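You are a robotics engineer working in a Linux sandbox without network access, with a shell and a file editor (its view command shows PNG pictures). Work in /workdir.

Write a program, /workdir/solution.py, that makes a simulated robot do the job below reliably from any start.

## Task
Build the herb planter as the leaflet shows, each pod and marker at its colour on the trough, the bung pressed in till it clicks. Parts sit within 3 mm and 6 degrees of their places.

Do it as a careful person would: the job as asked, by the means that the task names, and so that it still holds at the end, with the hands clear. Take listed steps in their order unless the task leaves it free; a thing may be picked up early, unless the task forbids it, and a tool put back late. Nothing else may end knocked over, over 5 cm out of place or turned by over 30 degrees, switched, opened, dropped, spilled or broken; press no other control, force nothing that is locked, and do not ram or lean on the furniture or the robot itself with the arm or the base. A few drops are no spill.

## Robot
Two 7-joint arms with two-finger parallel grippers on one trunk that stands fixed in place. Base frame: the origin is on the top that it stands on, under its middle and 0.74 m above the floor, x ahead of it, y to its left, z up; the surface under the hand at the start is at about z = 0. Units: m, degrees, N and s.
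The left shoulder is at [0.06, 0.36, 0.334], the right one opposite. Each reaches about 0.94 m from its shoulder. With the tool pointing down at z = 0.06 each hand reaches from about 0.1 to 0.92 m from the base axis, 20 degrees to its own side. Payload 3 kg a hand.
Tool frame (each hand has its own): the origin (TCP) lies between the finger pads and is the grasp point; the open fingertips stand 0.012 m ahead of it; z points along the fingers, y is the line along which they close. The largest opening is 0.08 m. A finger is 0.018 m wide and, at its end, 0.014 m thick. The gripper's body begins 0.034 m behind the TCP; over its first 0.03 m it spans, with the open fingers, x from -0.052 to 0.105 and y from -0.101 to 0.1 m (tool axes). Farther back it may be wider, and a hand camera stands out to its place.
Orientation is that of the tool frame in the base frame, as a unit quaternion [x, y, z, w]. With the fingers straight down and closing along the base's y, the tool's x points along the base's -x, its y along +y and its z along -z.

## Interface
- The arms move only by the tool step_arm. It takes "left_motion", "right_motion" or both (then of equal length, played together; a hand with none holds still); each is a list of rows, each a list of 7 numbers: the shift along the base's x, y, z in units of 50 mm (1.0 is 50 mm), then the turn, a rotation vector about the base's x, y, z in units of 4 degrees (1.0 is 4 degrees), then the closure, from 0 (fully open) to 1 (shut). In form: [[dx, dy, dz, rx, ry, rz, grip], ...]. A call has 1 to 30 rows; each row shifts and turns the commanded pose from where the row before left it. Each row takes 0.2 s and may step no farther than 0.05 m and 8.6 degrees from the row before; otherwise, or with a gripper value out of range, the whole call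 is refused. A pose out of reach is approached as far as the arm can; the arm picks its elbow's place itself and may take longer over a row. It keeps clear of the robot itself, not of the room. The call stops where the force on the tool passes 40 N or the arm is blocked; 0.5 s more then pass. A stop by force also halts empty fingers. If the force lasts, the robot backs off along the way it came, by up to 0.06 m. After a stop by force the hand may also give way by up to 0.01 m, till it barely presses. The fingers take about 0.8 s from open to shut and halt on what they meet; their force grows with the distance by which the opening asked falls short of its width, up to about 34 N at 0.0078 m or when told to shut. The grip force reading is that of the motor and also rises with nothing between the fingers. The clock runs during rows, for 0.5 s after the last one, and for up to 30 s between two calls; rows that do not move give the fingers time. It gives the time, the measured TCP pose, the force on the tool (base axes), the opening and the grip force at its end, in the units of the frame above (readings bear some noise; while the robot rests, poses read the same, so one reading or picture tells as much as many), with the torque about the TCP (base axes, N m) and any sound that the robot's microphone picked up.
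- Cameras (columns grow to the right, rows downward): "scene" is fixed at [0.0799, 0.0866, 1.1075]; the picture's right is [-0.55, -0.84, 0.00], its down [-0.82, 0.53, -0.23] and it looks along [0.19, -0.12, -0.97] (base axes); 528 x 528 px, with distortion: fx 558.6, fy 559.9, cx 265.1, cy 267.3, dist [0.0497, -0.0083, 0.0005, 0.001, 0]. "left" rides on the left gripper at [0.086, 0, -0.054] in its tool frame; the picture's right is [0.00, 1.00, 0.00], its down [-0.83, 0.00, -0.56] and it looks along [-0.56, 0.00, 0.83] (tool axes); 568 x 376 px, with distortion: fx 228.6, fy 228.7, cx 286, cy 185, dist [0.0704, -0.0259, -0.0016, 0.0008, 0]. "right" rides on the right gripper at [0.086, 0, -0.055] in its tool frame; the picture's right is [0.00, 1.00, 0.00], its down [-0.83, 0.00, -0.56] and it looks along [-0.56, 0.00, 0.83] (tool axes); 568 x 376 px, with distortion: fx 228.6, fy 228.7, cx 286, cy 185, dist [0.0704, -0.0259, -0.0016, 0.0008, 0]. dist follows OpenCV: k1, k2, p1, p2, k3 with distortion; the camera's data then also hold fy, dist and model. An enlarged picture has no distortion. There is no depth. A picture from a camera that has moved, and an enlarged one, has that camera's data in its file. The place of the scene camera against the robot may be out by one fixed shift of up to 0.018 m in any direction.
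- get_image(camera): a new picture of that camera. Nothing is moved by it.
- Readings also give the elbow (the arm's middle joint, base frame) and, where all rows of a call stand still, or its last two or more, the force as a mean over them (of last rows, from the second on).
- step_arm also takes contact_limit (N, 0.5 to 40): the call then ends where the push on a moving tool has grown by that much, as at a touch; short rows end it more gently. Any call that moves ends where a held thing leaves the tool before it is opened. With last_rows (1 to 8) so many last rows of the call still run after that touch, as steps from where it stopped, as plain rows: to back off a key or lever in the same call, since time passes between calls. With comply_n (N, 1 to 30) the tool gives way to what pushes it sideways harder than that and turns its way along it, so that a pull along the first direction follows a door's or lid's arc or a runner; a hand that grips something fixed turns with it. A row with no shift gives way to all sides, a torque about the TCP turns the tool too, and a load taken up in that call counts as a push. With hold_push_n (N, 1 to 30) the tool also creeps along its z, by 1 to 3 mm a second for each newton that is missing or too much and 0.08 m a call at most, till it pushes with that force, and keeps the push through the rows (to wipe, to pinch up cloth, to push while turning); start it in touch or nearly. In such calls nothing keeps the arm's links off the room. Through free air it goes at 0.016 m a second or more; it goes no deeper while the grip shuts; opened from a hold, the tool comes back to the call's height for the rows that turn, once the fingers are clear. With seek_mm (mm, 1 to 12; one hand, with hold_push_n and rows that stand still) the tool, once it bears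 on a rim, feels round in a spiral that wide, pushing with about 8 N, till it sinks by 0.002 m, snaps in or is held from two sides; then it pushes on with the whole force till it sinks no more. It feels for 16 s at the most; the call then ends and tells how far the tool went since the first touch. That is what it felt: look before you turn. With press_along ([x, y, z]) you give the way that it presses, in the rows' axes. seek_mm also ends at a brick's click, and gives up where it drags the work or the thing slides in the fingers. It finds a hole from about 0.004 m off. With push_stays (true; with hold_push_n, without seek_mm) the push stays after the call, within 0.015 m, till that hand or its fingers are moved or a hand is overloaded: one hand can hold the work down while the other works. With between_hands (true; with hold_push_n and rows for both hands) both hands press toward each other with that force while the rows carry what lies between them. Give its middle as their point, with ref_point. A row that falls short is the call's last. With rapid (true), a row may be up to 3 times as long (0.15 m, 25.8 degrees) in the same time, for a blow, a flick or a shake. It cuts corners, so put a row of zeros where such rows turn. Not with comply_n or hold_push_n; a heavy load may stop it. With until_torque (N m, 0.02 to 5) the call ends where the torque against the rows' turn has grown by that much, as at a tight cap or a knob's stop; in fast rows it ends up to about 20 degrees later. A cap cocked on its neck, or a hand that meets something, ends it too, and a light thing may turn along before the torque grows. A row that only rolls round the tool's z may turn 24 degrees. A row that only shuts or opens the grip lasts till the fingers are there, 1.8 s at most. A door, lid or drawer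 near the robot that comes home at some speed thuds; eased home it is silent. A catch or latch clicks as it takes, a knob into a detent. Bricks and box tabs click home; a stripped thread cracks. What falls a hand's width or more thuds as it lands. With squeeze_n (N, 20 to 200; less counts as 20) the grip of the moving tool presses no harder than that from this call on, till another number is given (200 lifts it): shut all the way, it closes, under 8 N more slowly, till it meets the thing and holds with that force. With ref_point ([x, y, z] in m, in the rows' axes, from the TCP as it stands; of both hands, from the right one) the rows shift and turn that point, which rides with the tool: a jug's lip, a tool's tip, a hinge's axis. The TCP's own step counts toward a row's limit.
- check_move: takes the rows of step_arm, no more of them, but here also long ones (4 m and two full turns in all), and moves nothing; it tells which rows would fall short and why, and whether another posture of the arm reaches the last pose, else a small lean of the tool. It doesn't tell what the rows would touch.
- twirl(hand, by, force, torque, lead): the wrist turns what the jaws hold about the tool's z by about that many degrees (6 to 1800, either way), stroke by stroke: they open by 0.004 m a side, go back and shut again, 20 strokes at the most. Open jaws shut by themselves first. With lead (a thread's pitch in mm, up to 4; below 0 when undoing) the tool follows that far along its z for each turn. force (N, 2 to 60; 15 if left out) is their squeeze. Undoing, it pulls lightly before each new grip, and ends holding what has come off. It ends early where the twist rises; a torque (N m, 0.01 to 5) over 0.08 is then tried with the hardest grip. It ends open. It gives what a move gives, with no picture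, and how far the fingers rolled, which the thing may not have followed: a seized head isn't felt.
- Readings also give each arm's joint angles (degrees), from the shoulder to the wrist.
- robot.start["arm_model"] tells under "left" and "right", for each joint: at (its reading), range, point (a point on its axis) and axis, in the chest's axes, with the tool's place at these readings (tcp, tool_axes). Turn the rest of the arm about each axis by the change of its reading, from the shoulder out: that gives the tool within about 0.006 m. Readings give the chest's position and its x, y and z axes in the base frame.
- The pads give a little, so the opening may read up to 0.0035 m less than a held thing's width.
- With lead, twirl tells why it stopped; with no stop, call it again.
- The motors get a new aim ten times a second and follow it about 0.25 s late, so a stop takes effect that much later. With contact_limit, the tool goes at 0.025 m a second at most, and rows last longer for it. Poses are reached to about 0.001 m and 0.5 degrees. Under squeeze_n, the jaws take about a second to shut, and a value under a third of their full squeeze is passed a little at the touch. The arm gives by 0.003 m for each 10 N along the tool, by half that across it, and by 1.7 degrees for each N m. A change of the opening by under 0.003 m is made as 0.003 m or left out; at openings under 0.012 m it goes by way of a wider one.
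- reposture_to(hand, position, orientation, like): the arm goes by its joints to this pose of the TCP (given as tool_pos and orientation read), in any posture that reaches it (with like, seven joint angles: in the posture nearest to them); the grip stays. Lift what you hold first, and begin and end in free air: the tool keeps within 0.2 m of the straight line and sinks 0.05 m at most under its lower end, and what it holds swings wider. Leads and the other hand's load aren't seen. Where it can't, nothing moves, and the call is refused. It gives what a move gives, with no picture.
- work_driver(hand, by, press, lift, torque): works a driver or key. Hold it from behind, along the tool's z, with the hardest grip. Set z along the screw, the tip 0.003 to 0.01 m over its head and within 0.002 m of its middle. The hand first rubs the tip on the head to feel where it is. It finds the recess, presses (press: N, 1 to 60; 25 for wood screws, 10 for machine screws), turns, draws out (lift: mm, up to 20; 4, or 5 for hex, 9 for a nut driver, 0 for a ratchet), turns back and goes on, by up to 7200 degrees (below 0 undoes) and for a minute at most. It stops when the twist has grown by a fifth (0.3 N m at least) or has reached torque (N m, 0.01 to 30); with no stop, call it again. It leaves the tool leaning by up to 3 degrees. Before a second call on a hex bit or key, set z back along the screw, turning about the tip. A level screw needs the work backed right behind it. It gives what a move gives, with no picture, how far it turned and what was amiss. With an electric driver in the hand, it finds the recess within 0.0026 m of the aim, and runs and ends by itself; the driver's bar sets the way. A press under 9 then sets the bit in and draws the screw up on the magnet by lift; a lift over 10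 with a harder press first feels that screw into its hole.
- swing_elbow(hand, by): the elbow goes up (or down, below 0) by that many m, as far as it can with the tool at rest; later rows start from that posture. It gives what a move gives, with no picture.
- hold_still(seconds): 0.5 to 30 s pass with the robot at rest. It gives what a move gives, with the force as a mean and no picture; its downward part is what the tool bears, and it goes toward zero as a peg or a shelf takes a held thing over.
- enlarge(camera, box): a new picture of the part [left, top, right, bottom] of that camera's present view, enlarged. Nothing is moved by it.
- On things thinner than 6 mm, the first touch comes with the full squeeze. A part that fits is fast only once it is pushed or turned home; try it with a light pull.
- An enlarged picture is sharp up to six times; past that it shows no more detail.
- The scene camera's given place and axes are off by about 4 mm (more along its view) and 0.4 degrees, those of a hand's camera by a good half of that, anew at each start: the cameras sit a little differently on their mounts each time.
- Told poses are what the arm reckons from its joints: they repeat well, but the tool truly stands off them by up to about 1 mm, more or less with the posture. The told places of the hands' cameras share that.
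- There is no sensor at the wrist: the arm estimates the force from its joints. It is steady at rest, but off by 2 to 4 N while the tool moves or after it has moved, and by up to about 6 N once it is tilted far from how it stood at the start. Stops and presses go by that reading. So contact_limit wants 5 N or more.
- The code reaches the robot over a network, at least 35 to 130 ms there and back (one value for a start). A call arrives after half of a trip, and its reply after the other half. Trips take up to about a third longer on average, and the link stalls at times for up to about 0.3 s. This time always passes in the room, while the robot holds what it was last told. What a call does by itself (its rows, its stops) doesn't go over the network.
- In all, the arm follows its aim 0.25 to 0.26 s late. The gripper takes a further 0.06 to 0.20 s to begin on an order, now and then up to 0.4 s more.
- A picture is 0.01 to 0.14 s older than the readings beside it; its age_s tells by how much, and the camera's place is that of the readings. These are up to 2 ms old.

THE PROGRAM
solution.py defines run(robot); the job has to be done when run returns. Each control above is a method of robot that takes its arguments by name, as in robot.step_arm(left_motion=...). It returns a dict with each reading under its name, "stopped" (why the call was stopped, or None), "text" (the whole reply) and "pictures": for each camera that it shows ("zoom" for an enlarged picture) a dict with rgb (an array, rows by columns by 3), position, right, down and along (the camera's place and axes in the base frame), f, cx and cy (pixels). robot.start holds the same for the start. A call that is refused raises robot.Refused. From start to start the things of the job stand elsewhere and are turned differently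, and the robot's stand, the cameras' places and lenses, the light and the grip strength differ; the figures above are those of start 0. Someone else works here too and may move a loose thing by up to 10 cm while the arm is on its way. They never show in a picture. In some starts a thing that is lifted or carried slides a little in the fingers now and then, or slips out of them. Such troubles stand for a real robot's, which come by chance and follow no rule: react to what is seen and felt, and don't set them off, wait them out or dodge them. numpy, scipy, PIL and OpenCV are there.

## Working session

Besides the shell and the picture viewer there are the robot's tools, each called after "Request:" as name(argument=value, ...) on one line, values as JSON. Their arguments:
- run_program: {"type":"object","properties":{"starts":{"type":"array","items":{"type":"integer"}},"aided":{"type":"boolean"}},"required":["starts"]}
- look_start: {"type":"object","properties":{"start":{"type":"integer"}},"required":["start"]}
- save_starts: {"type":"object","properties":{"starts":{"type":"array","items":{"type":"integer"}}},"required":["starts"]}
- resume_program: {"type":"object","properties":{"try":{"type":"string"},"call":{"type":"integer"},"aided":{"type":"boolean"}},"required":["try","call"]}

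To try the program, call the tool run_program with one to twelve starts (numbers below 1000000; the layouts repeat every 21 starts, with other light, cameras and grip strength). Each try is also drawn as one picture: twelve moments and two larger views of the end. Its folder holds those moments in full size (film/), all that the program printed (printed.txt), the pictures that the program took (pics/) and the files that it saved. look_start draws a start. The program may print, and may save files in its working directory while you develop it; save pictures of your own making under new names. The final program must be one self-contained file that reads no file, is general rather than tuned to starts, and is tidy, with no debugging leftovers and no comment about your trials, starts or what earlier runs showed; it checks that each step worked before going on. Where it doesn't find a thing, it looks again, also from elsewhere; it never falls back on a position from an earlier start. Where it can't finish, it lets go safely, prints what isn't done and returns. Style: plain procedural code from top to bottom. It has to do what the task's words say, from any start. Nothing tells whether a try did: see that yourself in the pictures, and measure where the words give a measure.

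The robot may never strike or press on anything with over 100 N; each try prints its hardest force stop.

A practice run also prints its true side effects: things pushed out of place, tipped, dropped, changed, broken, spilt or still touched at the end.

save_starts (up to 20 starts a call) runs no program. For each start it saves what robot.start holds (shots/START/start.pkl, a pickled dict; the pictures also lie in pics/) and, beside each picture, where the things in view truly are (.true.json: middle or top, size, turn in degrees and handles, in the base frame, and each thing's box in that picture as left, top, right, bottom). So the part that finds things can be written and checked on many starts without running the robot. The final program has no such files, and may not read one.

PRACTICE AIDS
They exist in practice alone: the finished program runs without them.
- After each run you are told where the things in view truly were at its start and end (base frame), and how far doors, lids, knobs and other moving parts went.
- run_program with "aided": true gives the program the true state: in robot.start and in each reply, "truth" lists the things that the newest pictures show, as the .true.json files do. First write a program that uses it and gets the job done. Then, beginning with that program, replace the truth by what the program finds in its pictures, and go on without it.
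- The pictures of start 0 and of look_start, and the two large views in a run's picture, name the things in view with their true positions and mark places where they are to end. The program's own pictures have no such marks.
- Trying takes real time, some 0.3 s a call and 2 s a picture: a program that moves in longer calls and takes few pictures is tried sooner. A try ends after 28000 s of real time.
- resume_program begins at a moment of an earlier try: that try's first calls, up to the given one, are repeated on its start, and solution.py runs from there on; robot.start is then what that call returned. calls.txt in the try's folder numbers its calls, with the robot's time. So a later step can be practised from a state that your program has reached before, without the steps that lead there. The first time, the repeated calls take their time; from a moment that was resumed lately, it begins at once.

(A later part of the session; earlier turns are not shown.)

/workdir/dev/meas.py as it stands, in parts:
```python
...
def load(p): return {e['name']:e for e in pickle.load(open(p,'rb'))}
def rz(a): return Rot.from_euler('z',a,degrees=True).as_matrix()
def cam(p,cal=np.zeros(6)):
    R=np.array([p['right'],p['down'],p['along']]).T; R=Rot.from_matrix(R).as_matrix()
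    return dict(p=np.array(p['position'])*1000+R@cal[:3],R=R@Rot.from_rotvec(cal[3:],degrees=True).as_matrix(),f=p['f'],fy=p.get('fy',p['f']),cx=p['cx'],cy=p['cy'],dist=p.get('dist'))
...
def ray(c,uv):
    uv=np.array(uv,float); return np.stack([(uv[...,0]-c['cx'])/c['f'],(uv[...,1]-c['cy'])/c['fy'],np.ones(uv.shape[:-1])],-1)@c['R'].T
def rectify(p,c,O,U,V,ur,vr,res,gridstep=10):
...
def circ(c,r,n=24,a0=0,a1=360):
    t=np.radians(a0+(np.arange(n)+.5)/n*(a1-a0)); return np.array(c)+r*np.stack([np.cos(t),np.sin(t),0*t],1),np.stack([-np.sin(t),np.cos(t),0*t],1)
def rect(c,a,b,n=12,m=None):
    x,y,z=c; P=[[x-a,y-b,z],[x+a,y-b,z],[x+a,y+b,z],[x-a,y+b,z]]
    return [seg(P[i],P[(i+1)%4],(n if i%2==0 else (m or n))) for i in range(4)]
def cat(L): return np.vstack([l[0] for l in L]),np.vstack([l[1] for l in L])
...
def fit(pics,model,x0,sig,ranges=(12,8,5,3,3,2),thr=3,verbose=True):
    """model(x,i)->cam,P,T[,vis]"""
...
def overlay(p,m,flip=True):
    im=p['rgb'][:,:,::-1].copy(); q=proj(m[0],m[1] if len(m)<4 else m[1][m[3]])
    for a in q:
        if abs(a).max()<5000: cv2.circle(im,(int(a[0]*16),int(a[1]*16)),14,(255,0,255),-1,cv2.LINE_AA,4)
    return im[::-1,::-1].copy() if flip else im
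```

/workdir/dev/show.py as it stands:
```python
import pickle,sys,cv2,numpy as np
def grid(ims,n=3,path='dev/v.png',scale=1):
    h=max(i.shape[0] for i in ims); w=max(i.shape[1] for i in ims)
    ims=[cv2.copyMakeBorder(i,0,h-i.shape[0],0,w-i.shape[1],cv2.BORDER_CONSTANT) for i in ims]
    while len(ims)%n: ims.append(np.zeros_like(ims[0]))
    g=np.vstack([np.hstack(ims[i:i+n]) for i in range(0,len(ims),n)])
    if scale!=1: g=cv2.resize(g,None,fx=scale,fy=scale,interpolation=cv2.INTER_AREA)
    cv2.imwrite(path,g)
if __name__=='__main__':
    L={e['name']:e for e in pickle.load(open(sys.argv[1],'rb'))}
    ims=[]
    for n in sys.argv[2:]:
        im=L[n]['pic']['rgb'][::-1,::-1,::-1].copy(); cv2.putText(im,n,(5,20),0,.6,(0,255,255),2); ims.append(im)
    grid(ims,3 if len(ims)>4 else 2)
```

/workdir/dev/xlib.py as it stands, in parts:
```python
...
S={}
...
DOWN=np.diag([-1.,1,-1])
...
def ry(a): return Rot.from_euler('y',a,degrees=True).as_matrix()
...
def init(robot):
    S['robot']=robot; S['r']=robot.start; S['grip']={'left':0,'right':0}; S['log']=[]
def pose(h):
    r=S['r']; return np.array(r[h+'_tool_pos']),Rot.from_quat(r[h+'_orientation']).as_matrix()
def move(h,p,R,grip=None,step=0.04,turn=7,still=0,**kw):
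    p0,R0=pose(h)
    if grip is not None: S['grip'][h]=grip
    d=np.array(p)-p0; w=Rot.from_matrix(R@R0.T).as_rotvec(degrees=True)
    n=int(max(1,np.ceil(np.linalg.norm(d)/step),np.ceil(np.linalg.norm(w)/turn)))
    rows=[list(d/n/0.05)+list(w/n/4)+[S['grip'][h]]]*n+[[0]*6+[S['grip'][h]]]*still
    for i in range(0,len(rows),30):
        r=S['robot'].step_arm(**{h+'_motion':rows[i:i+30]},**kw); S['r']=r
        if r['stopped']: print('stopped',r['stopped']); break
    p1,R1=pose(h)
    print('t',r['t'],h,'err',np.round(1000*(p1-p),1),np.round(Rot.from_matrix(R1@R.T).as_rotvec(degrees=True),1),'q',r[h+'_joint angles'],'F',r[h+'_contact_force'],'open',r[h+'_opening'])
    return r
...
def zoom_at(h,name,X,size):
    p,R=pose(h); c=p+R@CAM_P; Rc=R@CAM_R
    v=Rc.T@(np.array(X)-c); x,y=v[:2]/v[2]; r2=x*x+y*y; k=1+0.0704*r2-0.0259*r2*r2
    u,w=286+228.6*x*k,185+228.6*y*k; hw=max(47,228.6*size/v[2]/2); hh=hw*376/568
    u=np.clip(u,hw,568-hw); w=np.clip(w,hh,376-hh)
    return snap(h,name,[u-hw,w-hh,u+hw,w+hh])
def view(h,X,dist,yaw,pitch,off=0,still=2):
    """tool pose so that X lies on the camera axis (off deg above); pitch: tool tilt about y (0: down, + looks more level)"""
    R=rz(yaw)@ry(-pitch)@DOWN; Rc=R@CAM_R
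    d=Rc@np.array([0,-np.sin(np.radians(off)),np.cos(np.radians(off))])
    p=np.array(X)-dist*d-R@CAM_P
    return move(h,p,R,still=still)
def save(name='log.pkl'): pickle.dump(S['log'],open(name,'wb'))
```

View /workdir/dev/v.png

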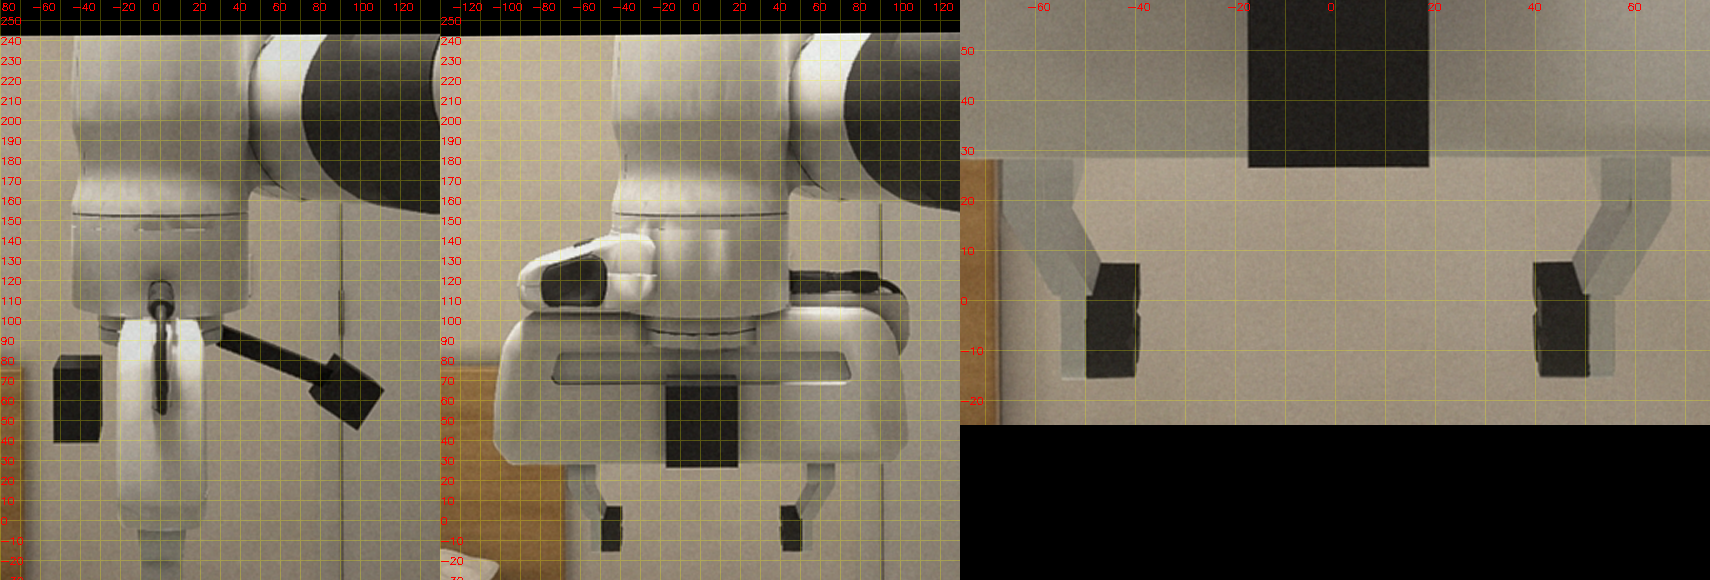

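```bash
cd /workdir; grep -o '{"name": "lamp post[^}]*}' shots/6/pics/000_scene.true.json; python3 - <<'E'
import json
for s in [1,9,11,12,14]:
    for x in json.load(open(f'shots/{s}/pics/000_scene.true.json'))['things']:
        if x['tilt']>1: print(s,x['name'],x['centre'],x['size'],x['yaw'],x['tilt'],x['foot_top_z'])
E
cat > dev/m4.py <<'E'
from meas import *
L=load('runs/005_start0/log.pkl'); L4=load('runs/004_start0/log.pkl'); cal=np.array([1.5,-1.9,-1.2,-.19,-.14,-.04])
R=rz(-87.1); O=np.array([347.7,-81.9,0])
pics=[L[n]['pic'] for n in ['B0','B1','B2z']]
def model(x,i):
    c=cam(pics[i],cal)
    E=rect([0,0,0],x['a'],x['b'],60,6)+rect([0,0,0],x['ga'],x['gb'],40,2)+[circ([k*x['h'],0,0],x['r']) for k in (-1,1)]
    P,T=cat(E); return c,(P@rz(x['yaw']).T+[x['u'],x['v'],x['z']])@R.T+O,T@R.T
def tri(a,b):
    A=np.zeros((3,3));B=np.zeros(3)
    for p,uv,cl in (a,b):
        c=cam(p,cl); d=ray(c,[567-uv[0],376-uv[1]]); d/=np.linalg.norm(d); M=np.eye(3)-np.outer(d,d); A+=M;B+=M@c['p']
    return np.linalg.solve(A,B)
X=tri((pics[0],(1280-1136,498-377),cal),(pics[2],(181,972-754),cal)); X=(X-O)@R; print(X)
x=fit(pics,model,dict(u=0,v=X[1],z=X[2],yaw=0,a=163,b=15,ga=120,gb=4,h=148,r=4.5),{'*':3},(20,14,10,6,4,3,2))
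grid([overlay(p,model(x,i)) for i,p in enumerate(pics)],3)
c=cam(L['bung1']['pic']); d=ray(c,[567-(1441-1136),376-(1260-1131)]); print(c['p']+d*(32-c['p'][2])/d[2])
E
python3 dev/m4.py
```

```text
{"name": "lamp post", "centre": [0.347, 0.118, 0.095], "size": [0.014, 0.014, 0.17], "yaw": -87.0, "tilt": 0, "foot_top_z": [0.01, 0.18], "box": [127, 184, 152, 216]}
{"name": "lamp post", "centre": [0.343, 0.183, 0.095], "size": [0.014, 0.014, 0.17], "yaw": -87.0, "tilt": 0, "foot_top_z": [0.01, 0.18], "box": [88, 189, 119, 220]}
1 seedling dome [0.378, -0.509, 0.034] [0.059, 0.059, 0.053] 9.0 18 [-0.001, 0.07]
1 seedling dome [0.47, -0.507, 0.034] [0.059, 0.059, 0.053] 17.0 17 [-0.002, 0.07]
9 pot basket [0.181, -0.42, 0.022] [0.052, 0.052, 0.055] -41.0 79 [-0.013, 0.057]
9 chives pod [0.17, -0.035, 0.016] [0.035, 0.035, 0.063] -92.0 85 [-0.011, 0.043]
11 pot basket [0.195, -0.36, 0.032] [0.052, 0.052, 0.055] 68.0 26 [-0.008, 0.072]
12 pot plate [0.154, -0.081, 0.017] [0.2, 0.058, 0.015] -111.0 8 [0.0, 0.033]
12 seedling dome [0.443, -0.544, 0.032] [0.059, 0.059, 0.053] -10.0 12 [-0.002, 0.067]
12 chives pod [0.112, 0.122, 0.016] [0.035, 0.035, 0.063] 89.0 85 [-0.007, 0.04]
14 seedling dome [0.218, -0.512, 0.032] [0.059, 0.059, 0.053] -157.0 12 [-0.002, 0.066]
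14 chives pod [0.171, 0.071, 0.017] [0.035, 0.035, 0.063] 104.0 85 [-0.008, 0.041]
[-147.81678795  117.11226383   61.95991387]
n 237 med 0.11 inl 1.0 u=0.31 v=117.27 z=61.99±0.05 yaw=0.02 a=165.01 b=15.91 ga=120.57±0.07 gb=4.03 h=148.06 r=4.57
[ 227.99728268 -249.33107737   32.        ]
```

```bash
cd /workdir; cat > dev/e3.py <<'E'
def W(u,v,z): return (np.array([347.7,-82.2,0])+rz(-87.1)@[u,v,z])/1000
def run(robot):
    init(robot)
    def one(name,h,P,yaw,w,up,size,drop):
        o='left' if h=='right' else 'right'
        R=rz(yaw)@DOWN; P=np.array(P); top=np.array([P[0],P[1],0.36])
        g0=1-min(80,w+16)/80
        move(h,top,R,grip=g0); move(h,P+[0,0,0.04],R,still=1); move(h,P,R,step=.01,still=2)
        zoom_at(h,name+'_pre',P-[0,0,drop],size*1.2)
        move(h,P,R,grip=1,still=6,squeeze_n=20); print(name,S['r'][h+'_opening'],S['r'][h+'_gripper_force'])
        move(h,P+[0,0,up],R,step=.01); move(h,top,R)
        H=np.array([0.42,0.05 if h=='left' else -0.05,0.36]); move(h,H,rz(90 if h=='left' else -90)@DOWN if name not in('marker','plate','bar') else rz(50)@DOWN if name!='marker' else DOWN,still=2)
        zoom_at(h,name+'_own',H-[0,0,drop],size*1.2)
        zoom_at(o,name+'_side',H-[0,0,drop],size)
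        if name=='marker':
            move(h,H,rz(80)@DOWN,still=2); zoom_at(o,name+'_side2',H-[0,0,drop],size)
        if name in('plate','bar'):
            move(h,H,rz(0)@DOWN)
            move(h,H+[0,0,.08],rz(90)@ry(0)@DOWN,still=2); zoom_at(o,name+'_side2',H+[0.07,0,.08-drop],size*.7)
        move(h,top,R); move(h,P+[0,0,up],R,still=2); move(h,P,R,step=.005,contact_limit=8)
        move(h,pose(h)[0],R,grip=g0,still=5); move(h,top,R)
    move('right',[0.42,-0.3,0.4],DOWN)
    view('right',[0.42,0.05,0.33],0.27,90,56,5)
    one('post','left',W(-355,72,156),3,14,.04,.3,.06)
    one('float','left',W(-355,-28,103),3,11,.04,.19,.04)
    one('tube','left',W(-355,-93,86),3,20,.04,.16,.03)
    one('marker','left',W(-290,-53,51),3,34,.04,.1,.015)
    one('pod','left',W(-225,-17.5,66),3,35,.04,.12,.02)
    one('bung','left',[0.228,-0.249,0.026],3,30,.04,.09,.005)
    save()
    move('left',[0.42,0.3,0.4],DOWN); move('right',[0.42,-0.3,0.4],DOWN)
    view('left',[0.42,-0.05,0.33],0.27,-90,56,5)
    one('basket','right',[0.37,-0.299,0.058],93,52,.04,.12,.02)
    one('dome','right',[0.358,-0.452,0.058],3,16,.04,.12,.02)
    save()
E
cat dev/xlib.py dev/e3.py | sed "s/^    print('t',/    if r['stopped'] or np.linalg.norm(p1-p)>.003: print('t',/" > solution.py
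```

```text
(no output)
```

Request:
run_program(starts=[0])

```text
start 0: the program crashed; ended at 13 s after 6 calls; force stops 0; side effects: none; picture: runs/006_start0/film.png
truly, at the start (base frame, m): herb planter trough middle [0.348, -0.083, 0.041], turned -87.0 degrees; pot plate middle [0.204, -0.101, 0.018], turned 79.0 degrees; pot basket middle [0.291, -0.34, 0.038], turned -77.0 degrees; seedling dome middle [0.258, -0.475, 0.037], turned 178.0 degrees; basil pod middle [0.319, 0.141, 0.042], turned -87.0 degrees; basil marker middle [0.28, 0.204, 0.034], turned -87.0 degrees; pot basket middle [0.221, -0.335, 0.038], turned 93.0 degrees; seedling dome middle [0.358, -0.452, 0.037], turned -9.0 degrees; thyme pod middle [0.46, 0.18, 0.042], turned -155.0 degrees; thyme marker middle [0.335, 0.207, 0.034], turned -87.0 degrees; pot basket middle [0.37, -0.299, 0.038], turned 141.0 degrees; seedling dome middle [0.489, -0.418, 0.037], turned -102.0 degrees; chives pod middle [0.254, 0.062, 0.042], turned -102.0 degrees; chives marker middle [0.225, 0.201, 0.034], turned -87.0 degrees; gauge tube middle [0.237, 0.267, 0.052], turned -87.0 degrees; level float middle [0.302, 0.27, 0.06], turned -87.0 degrees
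truly, at the end (base frame, m): herb planter trough middle [0.348, -0.083, 0.041], turned -87.0 degrees; pot plate middle [0.204, -0.101, 0.018], turned 79.0 degrees; pot basket middle [0.291, -0.34, 0.038], turned -77.0 degrees; seedling dome middle [0.258, -0.475, 0.037], turned 178.0 degrees; basil pod middle [0.319, 0.141, 0.042], turned -87.0 degrees; basil marker middle [0.28, 0.204, 0.034], turned -87.0 degrees; pot basket middle [0.221, -0.335, 0.038], turned 93.0 degrees; seedling dome middle [0.358, -0.452, 0.037], turned -9.0 degrees; thyme pod middle [0.46, 0.18, 0.042], turned -155.0 degrees; thyme marker middle [0.335, 0.207, 0.034], turned -87.0 degrees; pot basket middle [0.37, -0.299, 0.038], turned 141.0 degrees; seedling dome middle [0.489, -0.418, 0.037], turned -102.0 degrees; chives pod middle [0.254, 0.062, 0.042], turned -102.0 degrees; chives marker middle [0.225, 0.201, 0.034], turned -87.0 degrees; gauge tube middle [0.237, 0.267, 0.052], turned -87.0 degrees; level float middle [0.302, 0.27, 0.06], turned -87.0 degrees
Traceback (most recent call last):
  File "solution.py", line 68, in run
    one('post','left',W(-355,72,156),3,14,.04,.3,.06)
    ~~~^^^^^^^^^^^^^^^^^^^^^^^^^^^^^^^^^^^^^^^^^^^^^^
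  File "solution.py", line 53, in one
    zoom_at(h,name+'_pre',P-[0,0,drop],size*1.2)
    ~~~~~~~^^^^^^^^^^^^^^^^^^^^^^^^^^^^^^^^^^^^^
  File "solution.py", line 37, in zoom_at
    return snap(h,name,[u-hw,w-hh,u+hw,w+hh])
  File "solution.py", line 28, in snap
    r=S['robot'].get_image(camera=h) if box is None else S['robot'].enlarge(camera=h,box=[float(b) for b in box])
                                                         ~~~~~~~~~~~~~~~~~~^^^^^^^^^^^^^^^^^^^^^^^^^^^^^^^^^^^^^^
Refused: -9.34606854118249 is not a number from 0 to 568
```

```bash
cd /workdir; sed -i 's|hw=max(47,228.6\*size/v\[2\]/2)|hw=min(283,max(47,228.6*size/v[2]/2))|' dev/xlib.py; sed -i "s/^    print('t',/    if r['stopped'] or np.linalg.norm(p1-p)>.003: print('t',/" dev/xlib.py; cat dev/xlib.py dev/e3.py > solution.py
```

```text
(no output)
```

Request:
run_program(starts=[0], aided=true)

```text
start 0: the program ran to its end; ended at 221 s after 131 calls; force stops 1, the hardest at 59 N; side effects: none; picture: runs/007_start0/film.png
truly, at the start (base frame, m): herb planter trough middle [0.348, -0.083, 0.041], turned -87.0 degrees; pot plate middle [0.204, -0.101, 0.018], turned 79.0 degrees; pot basket middle [0.291, -0.34, 0.038], turned -77.0 degrees; seedling dome middle [0.258, -0.475, 0.037], turned 178.0 degrees; basil pod middle [0.319, 0.141, 0.042], turned -87.0 degrees; basil marker middle [0.28, 0.204, 0.034], turned -87.0 degrees; pot basket middle [0.221, -0.335, 0.038], turned 93.0 degrees; seedling dome middle [0.358, -0.452, 0.037], turned -9.0 degrees; thyme pod middle [0.46, 0.18, 0.042], turned -155.0 degrees; thyme marker middle [0.335, 0.207, 0.034], turned -87.0 degrees; pot basket middle [0.37, -0.299, 0.038], turned 141.0 degrees; seedling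 dome middle [0.489, -0.418, 0.037], turned -102.0 degrees; chives pod middle [0.254, 0.062, 0.042], turned -102.0 degrees; chives marker middle [0.225, 0.201, 0.034], turned -87.0 degrees; gauge tube middle [0.237, 0.267, 0.052], turned -87.0 degrees; level float middle [0.302, 0.27, 0.06], turned -87.0 degrees
truly, at the end (base frame, m): herb planter trough middle [0.348, -0.083, 0.041], turned -87.0 degrees; pot plate middle [0.204, -0.101, 0.018], turned 79.0 degrees; pot basket middle [0.291, -0.34, 0.038], turned -77.0 degrees; seedling dome middle [0.259, -0.475, 0.037], turned 178.0 degrees; basil pod middle [0.319, 0.141, 0.042], turned -88.0 degrees; basil marker middle [0.281, 0.205, 0.034], turned -87.0 degrees; pot basket middle [0.221, -0.335, 0.038], turned 93.0 degrees; seedling dome middle [0.359, -0.45, 0.037], turned -10.0 degrees; thyme pod middle [0.46, 0.18, 0.042], turned -155.0 degrees; thyme marker middle [0.335, 0.207, 0.034], turned -87.0 degrees; pot basket middle [0.369, -0.298, 0.038], turned 141.0 degrees; seedling dome middle [0.489, -0.418, 0.037], turned -102.0 degrees; chives pod middle [0.254, 0.062, 0.042], turned -102.0 degrees; chives marker middle [0.225, 0.201, 0.034], turned -87.0 degrees; gauge tube middle [0.237, 0.267, 0.052], turned -87.0 degrees; level float middle [0.302, 0.27, 0.06], turned -87.0 degrees
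 the tool got
t 127.3 left err [-0.  -0.2  1. ] [ 0.  -0.1 -0.1] q [-46.9, -39.4, 105.7, 158.6, 78.8, 38.4, -9.7] F [-0.4, 0.7, 0.8] open 0.034
t 133.8 left err [13.8 58.8  0.5] [0.1 0.5 0.1] q [-35.0, -49.9, 83.1, 105.1, 49.8, 85.8, 42.2] F [-0.6, 0.2, -0.7] open 0.0462
t 134.6 left err [ 13.   54.5 276. ] [-0.   0.3  0.1] q [-35.3, -49.0, 85.7, 106.3, 49.7, 82.8, 42.7] F [-0.5, 0.1, 1.5] open 0.0462
t 136.1 left err [ 13.2  54.6 315.9] [-0.   0.3  0.1] q [-35.2, -49.0, 85.7, 106.3, 49.7, 82.8, 42.6] F [-0.5, 0.2, 1.4] open 0.0462
t 137.4 left err [ 13.2  54.6 315.8] [-0.   0.3  0.1] q [-35.2, -49.0, 85.7, 106.3, 49.7, 82.7, 42.6] F [-0.5, 0.2, 1.5] open 0.0163
bung 0.0163 0.0
t 138.2 left err [ 13.2  54.6 275.7] [-0.1  0.3  0.1] q [-35.2, -49.0, 85.7, 106.3, 49.7, 82.7, 42.6] F [-0.4, 0.2, 1.5] open 0.0
t 139.0 left err [ 13.1  54.6 -18.3] [-0.1  0.3  0.1] q [-35.2, -49.0, 85.7, 106.3, 49.7, 82.7, 42.6] F [-0.5, 0.2, 1.4] open 0.0
stopped stopped in row 6 (right hand): the force on the tool passed its limit at 59 N (the readings are from after the stop) (hand on the other arm); the commanded pose is now the measured one
t 140.6 left err [-134.4 -175.9  -12.8] [  6.3  -2.7 -65.4] q [-31.7, -54.3, 77.5, 115.1, 46.8, 82.2, 56.1] F [1.1, 2.5, 0.2] open 0.0
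t 141.7 left err [31.9 68.8 -6.8] [ 1.2 -1.6 13.3] q [-35.7, -48.8, 84.1, 106.4, 46.9, 83.3, 54.7] F [1.2, 2.3, 0.1] open 0.0
t 142.4 left err [ 31.   67.8 284.1] [ 1.  -1.6 13.3] q [-35.6, -49.0, 84.3, 106.6, 47.3, 82.9, 54.7] F [1.3, 1.9, 0.8] open 0.0
t 144.7 left err [ 31.   67.9 323. ] [ 1.  -1.6 13.3] q [-35.6, -49.0, 84.4, 106.7, 47.3, 82.8, 54.6] F [1.1, 2.0, 1.0] open 0.0
t 146.4 left err [ 30.7  67.8 -11.3] [ 0.1 -0.5  3.2] q [-35.1, -46.3, 85.3, 107.5, 46.3, 81.1, 45.2] F [-0.2, 1.5, 0.5] open 0.0462
basket 0.0507 20.8
t 198.4 right err [0.9 0.  3.2] [0.  0.  0.3] q [-5.2, 4.5, -9.5, 170.1, 8.2, 5.5, -26.2] F [-2.0, 0.4, 13.9] open 0.0311
t 201.0 right err [1.1 0.7 3.4] [ 0.  -0.1  0.2] q [-5.0, 4.6, -9.4, 170.1, 8.8, 5.4, -26.3] F [-2.8, 8.1, 28.4] open 0.0174
dome 0.0174 19.7
t 202.3 right err [-1.8 -1.3 -6.1] [ 0.3  0.5 -0.3] q [-5.9, -4.5, -12.8, 171.5, -3.4, 13.4, -18.1] F [0.1, 0.2, -0.4] open 0.0152
stopped stopped in row 9 (right hand): the force on the tool changed by as much as was asked; the commanded pose now lies on the row's line, as far along as the tool got
t 216.6 right err [0.  0.2 3.5] [-0.2 -0.1 -0.1] q [-0.9, 4.5, -13.3, 170.3, 9.4, 5.3, -26.4] F [0.9, 0.5, 0.8] open 0.0152
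```

```bash
cd /workdir; head -c 1500 runs/007_start0/printed.txt; cat > dev/m5.py <<'E'
from meas import *
L=load('runs/007_start0/log.pkl'); cal={'left':np.array([1.5,-1.9,-1.2,-.19,-.14,-.04]),'right':np.zeros(6)}
ims=[]
for n,ur,vr,res in [('post_side',(-20,20),(-155,30),.3),('float_side',(-15,15),(-100,15),.19),('tube_side',(-20,20),(-85,15),.165),('marker_side',(-15,15),(-50,12),.1),('marker_side2',(-22,22),(-50,12),.1),('pod_side',(-25,25),(-65,15),.13),('basket_side',(-32,32),(-60,15),.16)]:
    e=L[n]; h='left' if e['hand']=='right' else 'right'; O=np.array(e['read'][h+'_tool_pos'])*1000; c=cam(e['pic'],cal[e['hand']])
    d=O-c['p']; d[2]=0; d/=np.linalg.norm(d); print(n,(O-c['p']).round(),e['read'][h+'_opening'])
    ims.append(rectify(e['pic'],c,O,np.cross(d,[0,0,1]),[0,0,1],ur,vr,res))
h=max(i.shape[0] for i in ims)
cv2.imwrite('dev/v.png',np.hstack([cv2.copyMakeBorder(i,0,h-i.shape[0],0,4,0) for i in ims]))
E
python3 dev/m5.py
```

```text
post 0.0141 20.6
t 34.4 left err [-0.1 -0.3 16.3] [ 0.2  0.3 -0.3] q [-34.9, -84.0, 79.2, 173.7, 78.4, 85.4, -25.8] F [-1.2, 0.5, 1.5] open 0.027
t 35.2 left err [ 0.  -0.3 56.4] [ 0.1  0.3 -0.1] q [-34.9, -84.0, 79.2, 173.7, 78.4, 85.4, -25.8] F [-1.2, 0.5, 1.4] open 0.027
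t 36.5 left err [ 0.  -0.3 56.3] [ 0.1  0.3 -0.1] q [-34.9, -84.0, 79.2, 173.7, 78.4, 85.4, -25.8] F [-1.3, 0.5, 1.4] open 0.0
float 0.0 20.7
t 37.3 left err [ 0.  -0.3 16.2] [ 0.1  0.3 -0.1] q [-34.9, -84.0, 79.2, 173.7, 78.4, 85.4, -25.8] F [-1.2, 0.5, 1.5] open 0.0
t 47.7 left err [ 0.5  0.2 24. ] [-0.1  0.2  0.1] q [-35.1, -84.8, 77.3, 173.6, 76.8, 86.5, -25.7] F [0.7, 1.3, -1.0] open 0.0
t 48.4 left err [ 0.2 -0.  62.8] [-0.1  0.2  0.2] q [-35.3, -85.7, 77.9, 173.6, 77.5, 87.3, -25.9] F [1.2, 1.3, -0.5] open 0.0
t 56.1 left err [  1.3  -0.8 145.5] [ 0.3  0.5 -0. ] q [80.4, -98.6, -48.1, 173.7, -48.7, 103.2, 78.7] F [-1.4, 0.4, 0.5] open 0.0359
t 56.8 left err [  1.3  -0.8 184.5] [ 0.2  0.3 -0. ] q [80.1, -98.7, -48.3, 173.9, -48.9, 103.0, 78.5] F [-1.5, 0.7, 0.9] open 0.0359
t 58.2 left err [  3.   -1.9 181.6] [ 0.3  0.5 -0. ] q [80.5, -98.8, -49.4, 173.9, -49.9, 103.1, 78.8] F [-1.7, 0.9, 0.8] open 0.0059
tube 0.0059 0.1
t 58.9 left err [  3.1  -1.9 140.5] [ 0.6  0.8 -0. ] q [80.7, -98.2, -49.7, 173.7, -49.9, 103.0, 78.9] F [-1.7, 0.7, 1.0] open 0.0
t 69.7 left err [  1.4  -0.4 146.7] [ 0.  0. -0.] q [79.8, -98.8, -47.6, 173.9, -48.5, 102.9, 78.2] F [-0.2, 1.5, -0.1] open 0.0
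t 71.6 left err [  3.6  post_side [  2. 268.   8.] 0.0141
float_side [  2. 267.   9.] 0.0
tube_side [  1. 269.   7.] 0.0
marker_side [  2. 268.   8.] 0.034
marker_side2 [  1. 267.   8.] 0.034
pod_side [  1. 268.   7.] 0.034
basket_side [  -3. -271.    8.] 0.0507
```

View /workdir/dev/v.png

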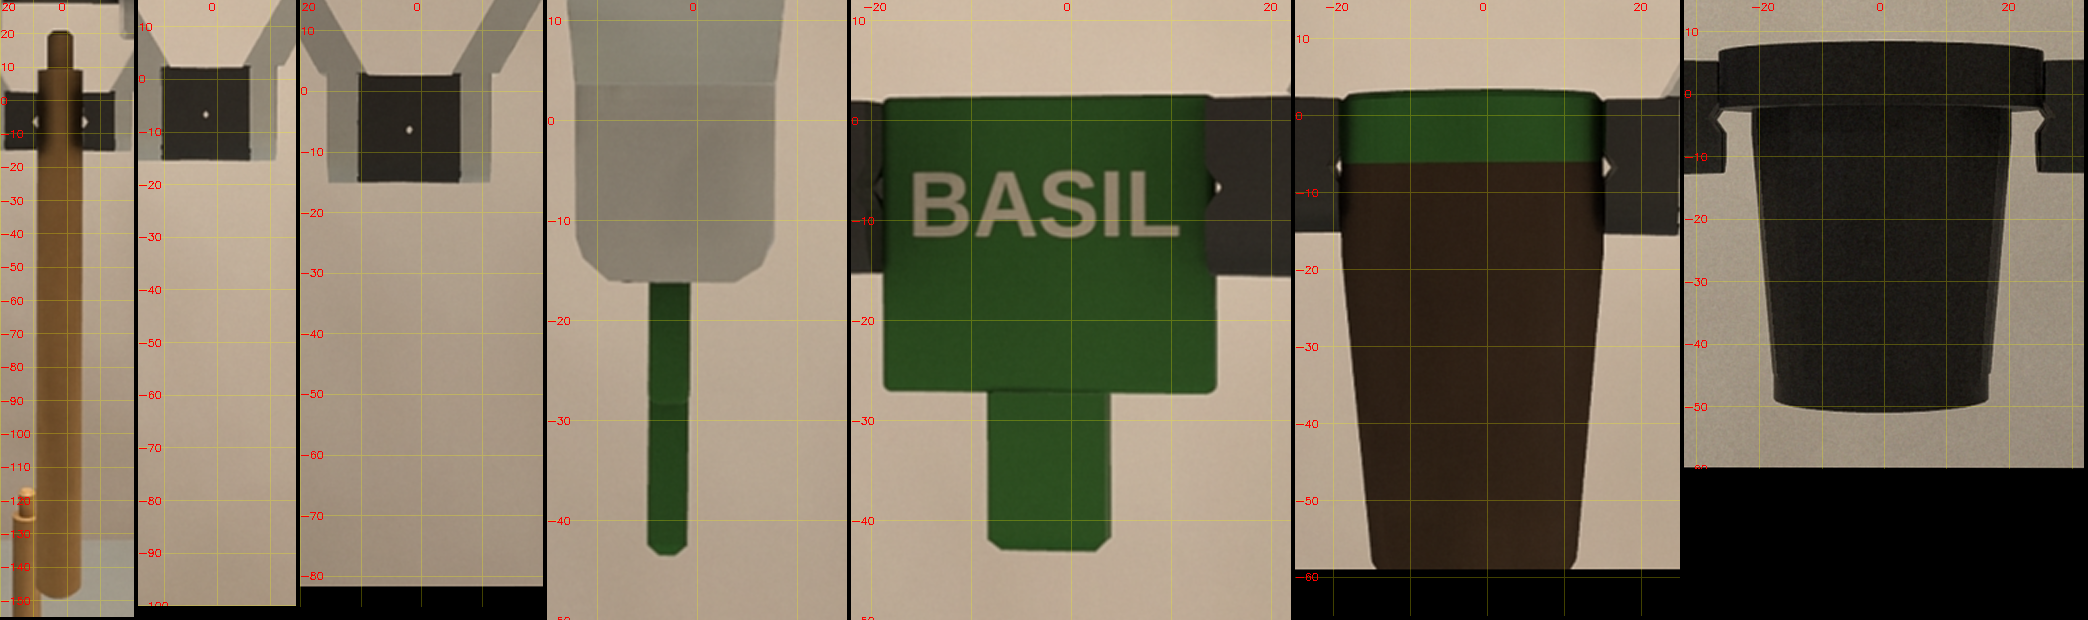

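```bash
cd /workdir; mkdir -p src; cat > src/10_math.py <<'E'
# ---------------------------------------------------------------- small geometry

UP = np.array([0.0, 0.0, 1.0])
DOWN = np.diag([-1.0, 1.0, -1.0])


def unit(v):
    v = np.asarray(v, float)
    return v / np.maximum(np.linalg.norm(v, axis=-1, keepdims=True), 1e-12)


def rot(axis, degrees):
    """Rotation matrices about the axis 0, 1 or 2."""
    a = np.radians(np.asarray(degrees, float))
    m = np.zeros(a.shape + (3, 3))
    i, j = (axis + 1) % 3, (axis + 2) % 3
    m[..., axis, axis] = 1
    m[..., i, i] = m[..., j, j] = np.cos(a)
    m[..., j, i] = np.sin(a)
    m[..., i, j] = -np.sin(a)
    return m


def turn(vector):
    return Rotation.from_rotvec(vector, degrees=True).as_matrix()


def turn_between(start, end):
    return Rotation.from_matrix(end[:3, :3] @ start[:3, :3].T).as_rotvec(degrees=True)


def frame(place=(0, 0, 0), axes=np.eye(3)):
    """4 x 4 poses from places and axes."""
    place, axes = np.asarray(place, float), np.asarray(axes, float)
    pose = np.zeros(np.broadcast_shapes(place.shape[:-1], axes.shape[:-2]) + (4, 4))
    pose[..., :3, :3], pose[..., :3, 3], pose[..., 3, 3] = axes, place, 1
    return pose


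def inverse(pose):
    back = np.swapaxes(pose[..., :3, :3], -1, -2)
    return frame(-(back @ pose[..., :3, 3:])[..., 0], back)


def carry(pose, points):
    """Points given in a frame, expressed outside it."""
    points = np.asarray(points, float)
    if pose.ndim == 2:
        return points @ pose[:3, :3].T + pose[:3, 3]
    return points @ np.swapaxes(pose[..., :3, :3], -1, -2) + pose[..., None, :3, 3]


def shifted(pose, by):
    pose = pose.copy()
    pose[..., :3, 3] += by
    return pose


def tip_onto(start, end):
    """The least rotation that takes one direction to another."""
    start, end = unit(start), unit(end)
    axis = np.cross(start, end)
    if np.linalg.norm(axis) < 1e-9:
        axis = np.cross(start, [0.8, 0.6, 0.01])
    return turn(unit(axis) * angle(start, end))


def angle(a, b):
    return np.degrees(np.arccos(np.clip((unit(a) * unit(b)).sum(-1), -1, 1)))


def heading(direction):
    return np.degrees(np.arctan2(direction[1], direction[0]))


def wrapped(degrees):
    return (degrees + 180) % 360 - 180


def box(low, high):
    low, high = np.array(low, float), np.array(high, float)
    return 'box', frame((low + high) / 2), (high - low) / 2


def drum(radius, bottom, top, x=0, y=0):
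    return 'drum', frame([x, y, (bottom + top) / 2]), np.array([radius, radius, (top - bottom) / 2])


def placed(pose, solids):
    return [(shape, pose @ at, half) for shape, at, half in solids]


def distance(solids, points, cap=1000.0):
    """Signed distance from points to the nearest of some boxes and drums, up to a cap."""
    flat = points.reshape(-1, 3).astype(np.float32)
    best = np.full(len(flat), cap, np.float32)
    columns = np.ascontiguousarray(flat.T)
    for shape, at, half in solids:
        reach = np.abs(at[:3, :3]) @ half + cap
        near = np.abs(columns[0] - np.float32(at[0, 3])) < reach[0]
        near &= np.abs(columns[1] - np.float32(at[1, 3])) < reach[1]
        near &= np.abs(columns[2] - np.float32(at[2, 3])) < reach[2]
        index = np.flatnonzero(near)
        if not len(index):
            continue
        x, y, z = at[:3, :3].T @ (columns[:, index] - at[:3, 3:])
        if shape == 'drum':
            over = np.array([np.hypot(x, y) - half[0], np.abs(z) - half[2]])
        else:
            over = np.abs([x, y, z]) - half[:, None]
        gap = np.sqrt((np.maximum(over, 0) ** 2).sum(0)) + np.minimum(over.max(0), 0)
        best[index] = np.minimum(best[index], gap)
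    return best.reshape(points.shape[:-1])
E
cat > src/30_kin.py <<'E'
# ---------------------------------------------------------------- the arms' kinematics

HANDS = ('left', 'right')
OTHER = {'left': 'right', 'right': 'left'}
SHOULDER = {'left': np.array([60.0, 360.0, 334.0]), 'right': np.array([60.0, -360.0, 334.0])}
SIGNS = {'left': np.array([-1, 1, -1, 1, -1, 1, -1]), 'right': np.ones(7)}
JOINT_LOW = np.array([-164.0, -99, -164, 6, -164, -33, -209])
JOINT_HIGH = np.array([164.0, 99, 164, 174, 164, 179, 119])
UPPER_ARM = np.array([82.5, 0, 316])
FOREARM = np.array([-82.5, 0, 384])
WRIST_TO_TCP = np.array([-88, 0, 207.1])


def link_frames(hand, joints):
    """Poses of the shoulder, upper arm, elbow, forearm, wrist and tool."""
    q = np.moveaxis(np.asarray(joints, float) * SIGNS[hand], -1, 0)
    shoulder = frame(SHOULDER[hand], rot(2, q[0]))
    upper = shoulder @ frame(axes=rot(1, q[1]) @ rot(2, q[2]))
    elbow = upper @ frame(UPPER_ARM, rot(1, q[3]))
    fore = elbow @ frame(FOREARM, rot(2, q[4]))
    wrist = fore @ frame(axes=rot(1, q[5]))
    return [shoulder, upper, elbow, fore, wrist, wrist @ frame(WRIST_TO_TCP, rot(2, q[6]))]


def tool_at(hand, joints):
    return link_frames(hand, joints)[-1]


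def joint_room(joints):
    return np.minimum(joints - JOINT_LOW, JOINT_HIGH - joints).min(-1)


def postures(hand, pose, last=np.arange(-201.0, 112, 4)):
    """All postures within the joints' ranges that give a tool pose, for these angles of the last joint."""
    q7 = np.asarray(last, float) * SIGNS[hand][6]
    axes = pose[:3, :3] @ rot(2, -q7)
    back = SHOULDER[hand] - (pose[:3, 3] - axes @ WRIST_TO_TCP)
    a, b = np.linalg.norm(UPPER_ARM), np.linalg.norm(FOREARM)
    bend = ((back ** 2).sum(1) - a * a - b * b) / (2 * a * b)
    q4 = np.degrees(np.arccos(np.clip(bend, -1, 1))) + angle(UPPER_ARM, FOREARM)
    in_elbow = -rot(1, -q4) @ UPPER_ARM - FOREARM
    in_wrist = np.einsum('nji,nj->ni', axes, back)
    sine = -in_wrist[:, 1] / in_elbow[:, 0]
    valid = (np.abs(bend) < 1) & (np.abs(sine) < 1)
    found = []
    first = np.degrees(np.arcsin(np.clip(sine, -1, 1)))
    for q5 in (first, wrapped(180 - first)):
        q6 = np.degrees(np.arctan2(np.cos(np.radians(q5)) * in_elbow[:, 0], in_elbow[:, 2])
                        - np.arctan2(in_wrist[:, 0], in_wrist[:, 2]))
        m = axes @ rot(1, -q6) @ rot(2, -q5) @ rot(1, -q4)
        for side in (1, -1):
            q1 = np.degrees(np.arctan2(side * m[:, 1, 2], side * m[:, 0, 2]))
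            q2 = side * np.degrees(np.arccos(np.clip(m[:, 2, 2], -1, 1)))
            q3 = np.degrees(np.arctan2(side * m[:, 2, 1], -side * m[:, 2, 0]))
            found.append(np.stack([q1, q2, q3, q4, q5, wrapped(q6), q7], 1)[valid] * SIGNS[hand])
    found = np.concatenate(found)
    return found[joint_room(found) > 0]


def follow(hand, joints, poses):
    """The postures that small joint steps lead to along some tool poses, or None where they can't."""
    q, track = np.array(joints, float), []
    for pose in poses:
        for _ in range(12):
            tools = tool_at(hand, q + np.vstack([np.zeros(7), np.eye(7) * 0.01]))
            miss = np.concatenate([pose[:3, 3] - tools[0, :3, 3], 4 * turn_between(tools[0], pose)])
            if np.linalg.norm(miss) < 0.3:
                break
            spin = tools[1:, :3, :3] @ tools[0, :3, :3].T
            rates = 100 * np.hstack([tools[1:, :3, 3] - tools[0, :3, 3], 4 * np.degrees(spin[:, [2, 0, 1], [1, 2, 0]])])
            free = np.clip(np.minimum(q - JOINT_LOW, JOINT_HIGH - q) / 10, 0.05, 1)[:, None] * rates
            step = free @ np.linalg.solve(rates.T @ free + 0.01 * np.eye(6), miss)
            q = q + step * min(1, 12 / np.abs(step).max())
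        else:
            return None
        if joint_room(q) < 1.5:
            return None
        track.append(q)
    return np.array(track)
E
cat > src/00_head.py <<'E'
"""Builds the herb planter with two arms. Lengths are in mm and angles in degrees throughout."""
import cv2
import numpy as np
from scipy.spatial.transform import Rotation
E
cat > dev/t1.py <<'E'
import pickle,glob,time
for f in ['00_head','10_math','30_kin']: exec(open(f'src/{f}.py').read())
for e in pickle.load(open('runs/007_start0/log.pkl','rb'))[::4]:
    r=e['read']
    for h in HANDS:
        q=np.array(r[h+'_joint angles']); T=tool_at(h,q); M=frame(np.array(r[h+'_tool_pos'])*1000,Rotation.from_quat(r[h+'_orientation']).as_matrix())
        P=postures(h,T,[q[6]]); 
        print(h,(T[:3,3]-M[:3,3]).round(1),turn_between(M,T).round(2),np.abs(P-q).max(1).min().round(3) if len(P) else None)
t=time.time(); P=postures(h,T); print(len(P),time.time()-t)
t=time.time(); print(follow(h,q,[shifted(T,[0,0,-z]) for z in (20,40,60)]),time.time()-t)
E
python3 dev/t1.py
cat > dev/e4.py <<'E'
def run(robot):
    r=robot.start
    def pose(r,h): return frame(np.array(r[h+'_tool_pos'])*1000,Rotation.from_quat(r[h+'_orientation']).as_matrix())
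    def rep(h,q):
        nonlocal r
        T=tool_at(h,q); t0=r['t']; w=time.time(); q0=np.array(r[h+'_joint angles'])
        try:
            r=robot.reposture_to(hand=h,position=list(T[:3,3]/1000),orientation=list(Rotation.from_matrix(T[:3,:3]).as_quat()),like=[float(a) for a in q])
        except robot.Refused as e:
            print('refused',e); return
        M=pose(r,h)
        print(h,'dt %.1f wall %.1f'%(r['t']-t0,time.time()-w),'maxdq %.0f'%np.abs(q-q0).max(),'dq',(np.array(r[h+'_joint angles'])-q).round(1),'err',(M[:3,3]-T[:3,3]).round(1),turn_between(T,M).round(2),r['stopped'], r['text'][:200].split('t:')[0])
    def step(h,d,w=(0,0,0),n=1,still=0):
        nonlocal r
        A=pose(r,h); q0=np.array(r[h+'_joint angles'])
        pred=follow(h,q0,[shifted(tool_at(h,q0),np.array(d)*k/n) for k in range(1,n+1)])
        r=robot.step_arm(**{h+'_motion':[list(np.array(d)/50/n)+list(np.array(w)/4/n)+[0]]*n+[[0]*7]*still}); M=pose(r,h)
        print('  step',d,w,'got',(M[:3,3]-A[:3,3]).round(2),turn_between(A,M).round(2),'dq',None if pred is None or n==1 else (np.array(r[h+'_joint angles'])-pred[-1]).round(1))
    rep('left',np.array([-70.,-30,0,120,0,90,0]))
    rep('right',np.array([30.,-20,10,120,0,80,40]))
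    rep('right',np.array([32.,-18,10,120,0,80,40]))
    for tgt,yaw,k in [([300,200,260],30,.5),([300,200,260],30,.3),([250,-400,260],120,.5),([350,-80,260],-90,.5),([350,-80,260],180,.5)]:
        P=postures('right',frame(tgt,rot(2,yaw)@DOWN)); P=P[(np.abs(P[:,0])<100)&(np.abs(P[:,2])<100)&(np.abs(P[:,4])<90)&(joint_room(P)>5)]
        if not len(P): print('none',tgt); continue
        P=P[np.argsort(P[:,6])]; q=P[int(k*len(P))]; print(q.round())
        rep('right',q)
        step('right',[0,0,-60],n=4); step('right',[0,0,0]); 
        step('right',[0.3,0,0]); step('right',[0,-0.3,0]); step('right',[-0.5,0.5,0]); step('right',[0,0,0],[0,0,0.2]); step('right',[0,0,0],[0.3,0,0]); step('right',[0,0,0],still=2)
        step('right',[0,0,60],n=4)
    print(r['text'])
    print(robot.check_move(right_motion=[[0,0,-1,0,0,0,0],[-4,-4,0,0,0,0,0]]))
E
(cat src/00_head.py; echo "import time"; cat src/10_math.py src/30_kin.py dev/e4.py) > solution.py
```

```text
left [ 0.2 -0.5 -0. ] [ 0.   -0.02 -0.12] 0.0
right [-0.2  0.5  0.1] [-0.06 -0.09  0.07] 0.0
left [-0.2  0.1 -0.4] [-0.11  0.01  0.02] 0.0
right [ 0.2 -0.1  0.1] [-0.06 -0.09 -0.03] 0.0
left [ 0.1 -0.2  0.2] [-0.01 -0.05 -0.04] 0.0
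right [-0.3  0.4 -0.1] [-0.08 -0.03  0.05] 0.0
left [-0.4  0.  -0.6] [ 0.07  0.08 -0.04] 0.0
right [ 0.2 -0.1  0.2] [-0.   -0.01 -0.07] 0.0
left [-0.5 -0.  -0. ] [-0.07  0.06 -0.11] 0.0
right [-0.1  0.   0. ] [-0.02  0.04  0.01] 0.0
left [ 0.  -0.3 -0.8] [ 0.05  0.05 -0.12] 0.0
right [-0.1  0.  -0.3] [-0.03 -0.08  0.12] 0.0
left [ 0.4  0.3 -0.7] [0.04 0.1  0.04] 0.0
right [ 0.  -0.3 -0.4] [0.07 0.06 0.08] 0.0
32 0.0003654956817626953
[[-15.1455875  -20.78727025  51.75380666 130.86493789  18.20253184
   63.67589721 116.46857295]
 [-15.83952268 -19.41630149  53.33599604 132.77233362  17.93540516
   60.47973703 116.86264078]
 [-16.88632822 -17.78265612  55.23075518 134.52120746  17.46029607
   57.2107815  117.40242403]] 0.0015954971313476562
```

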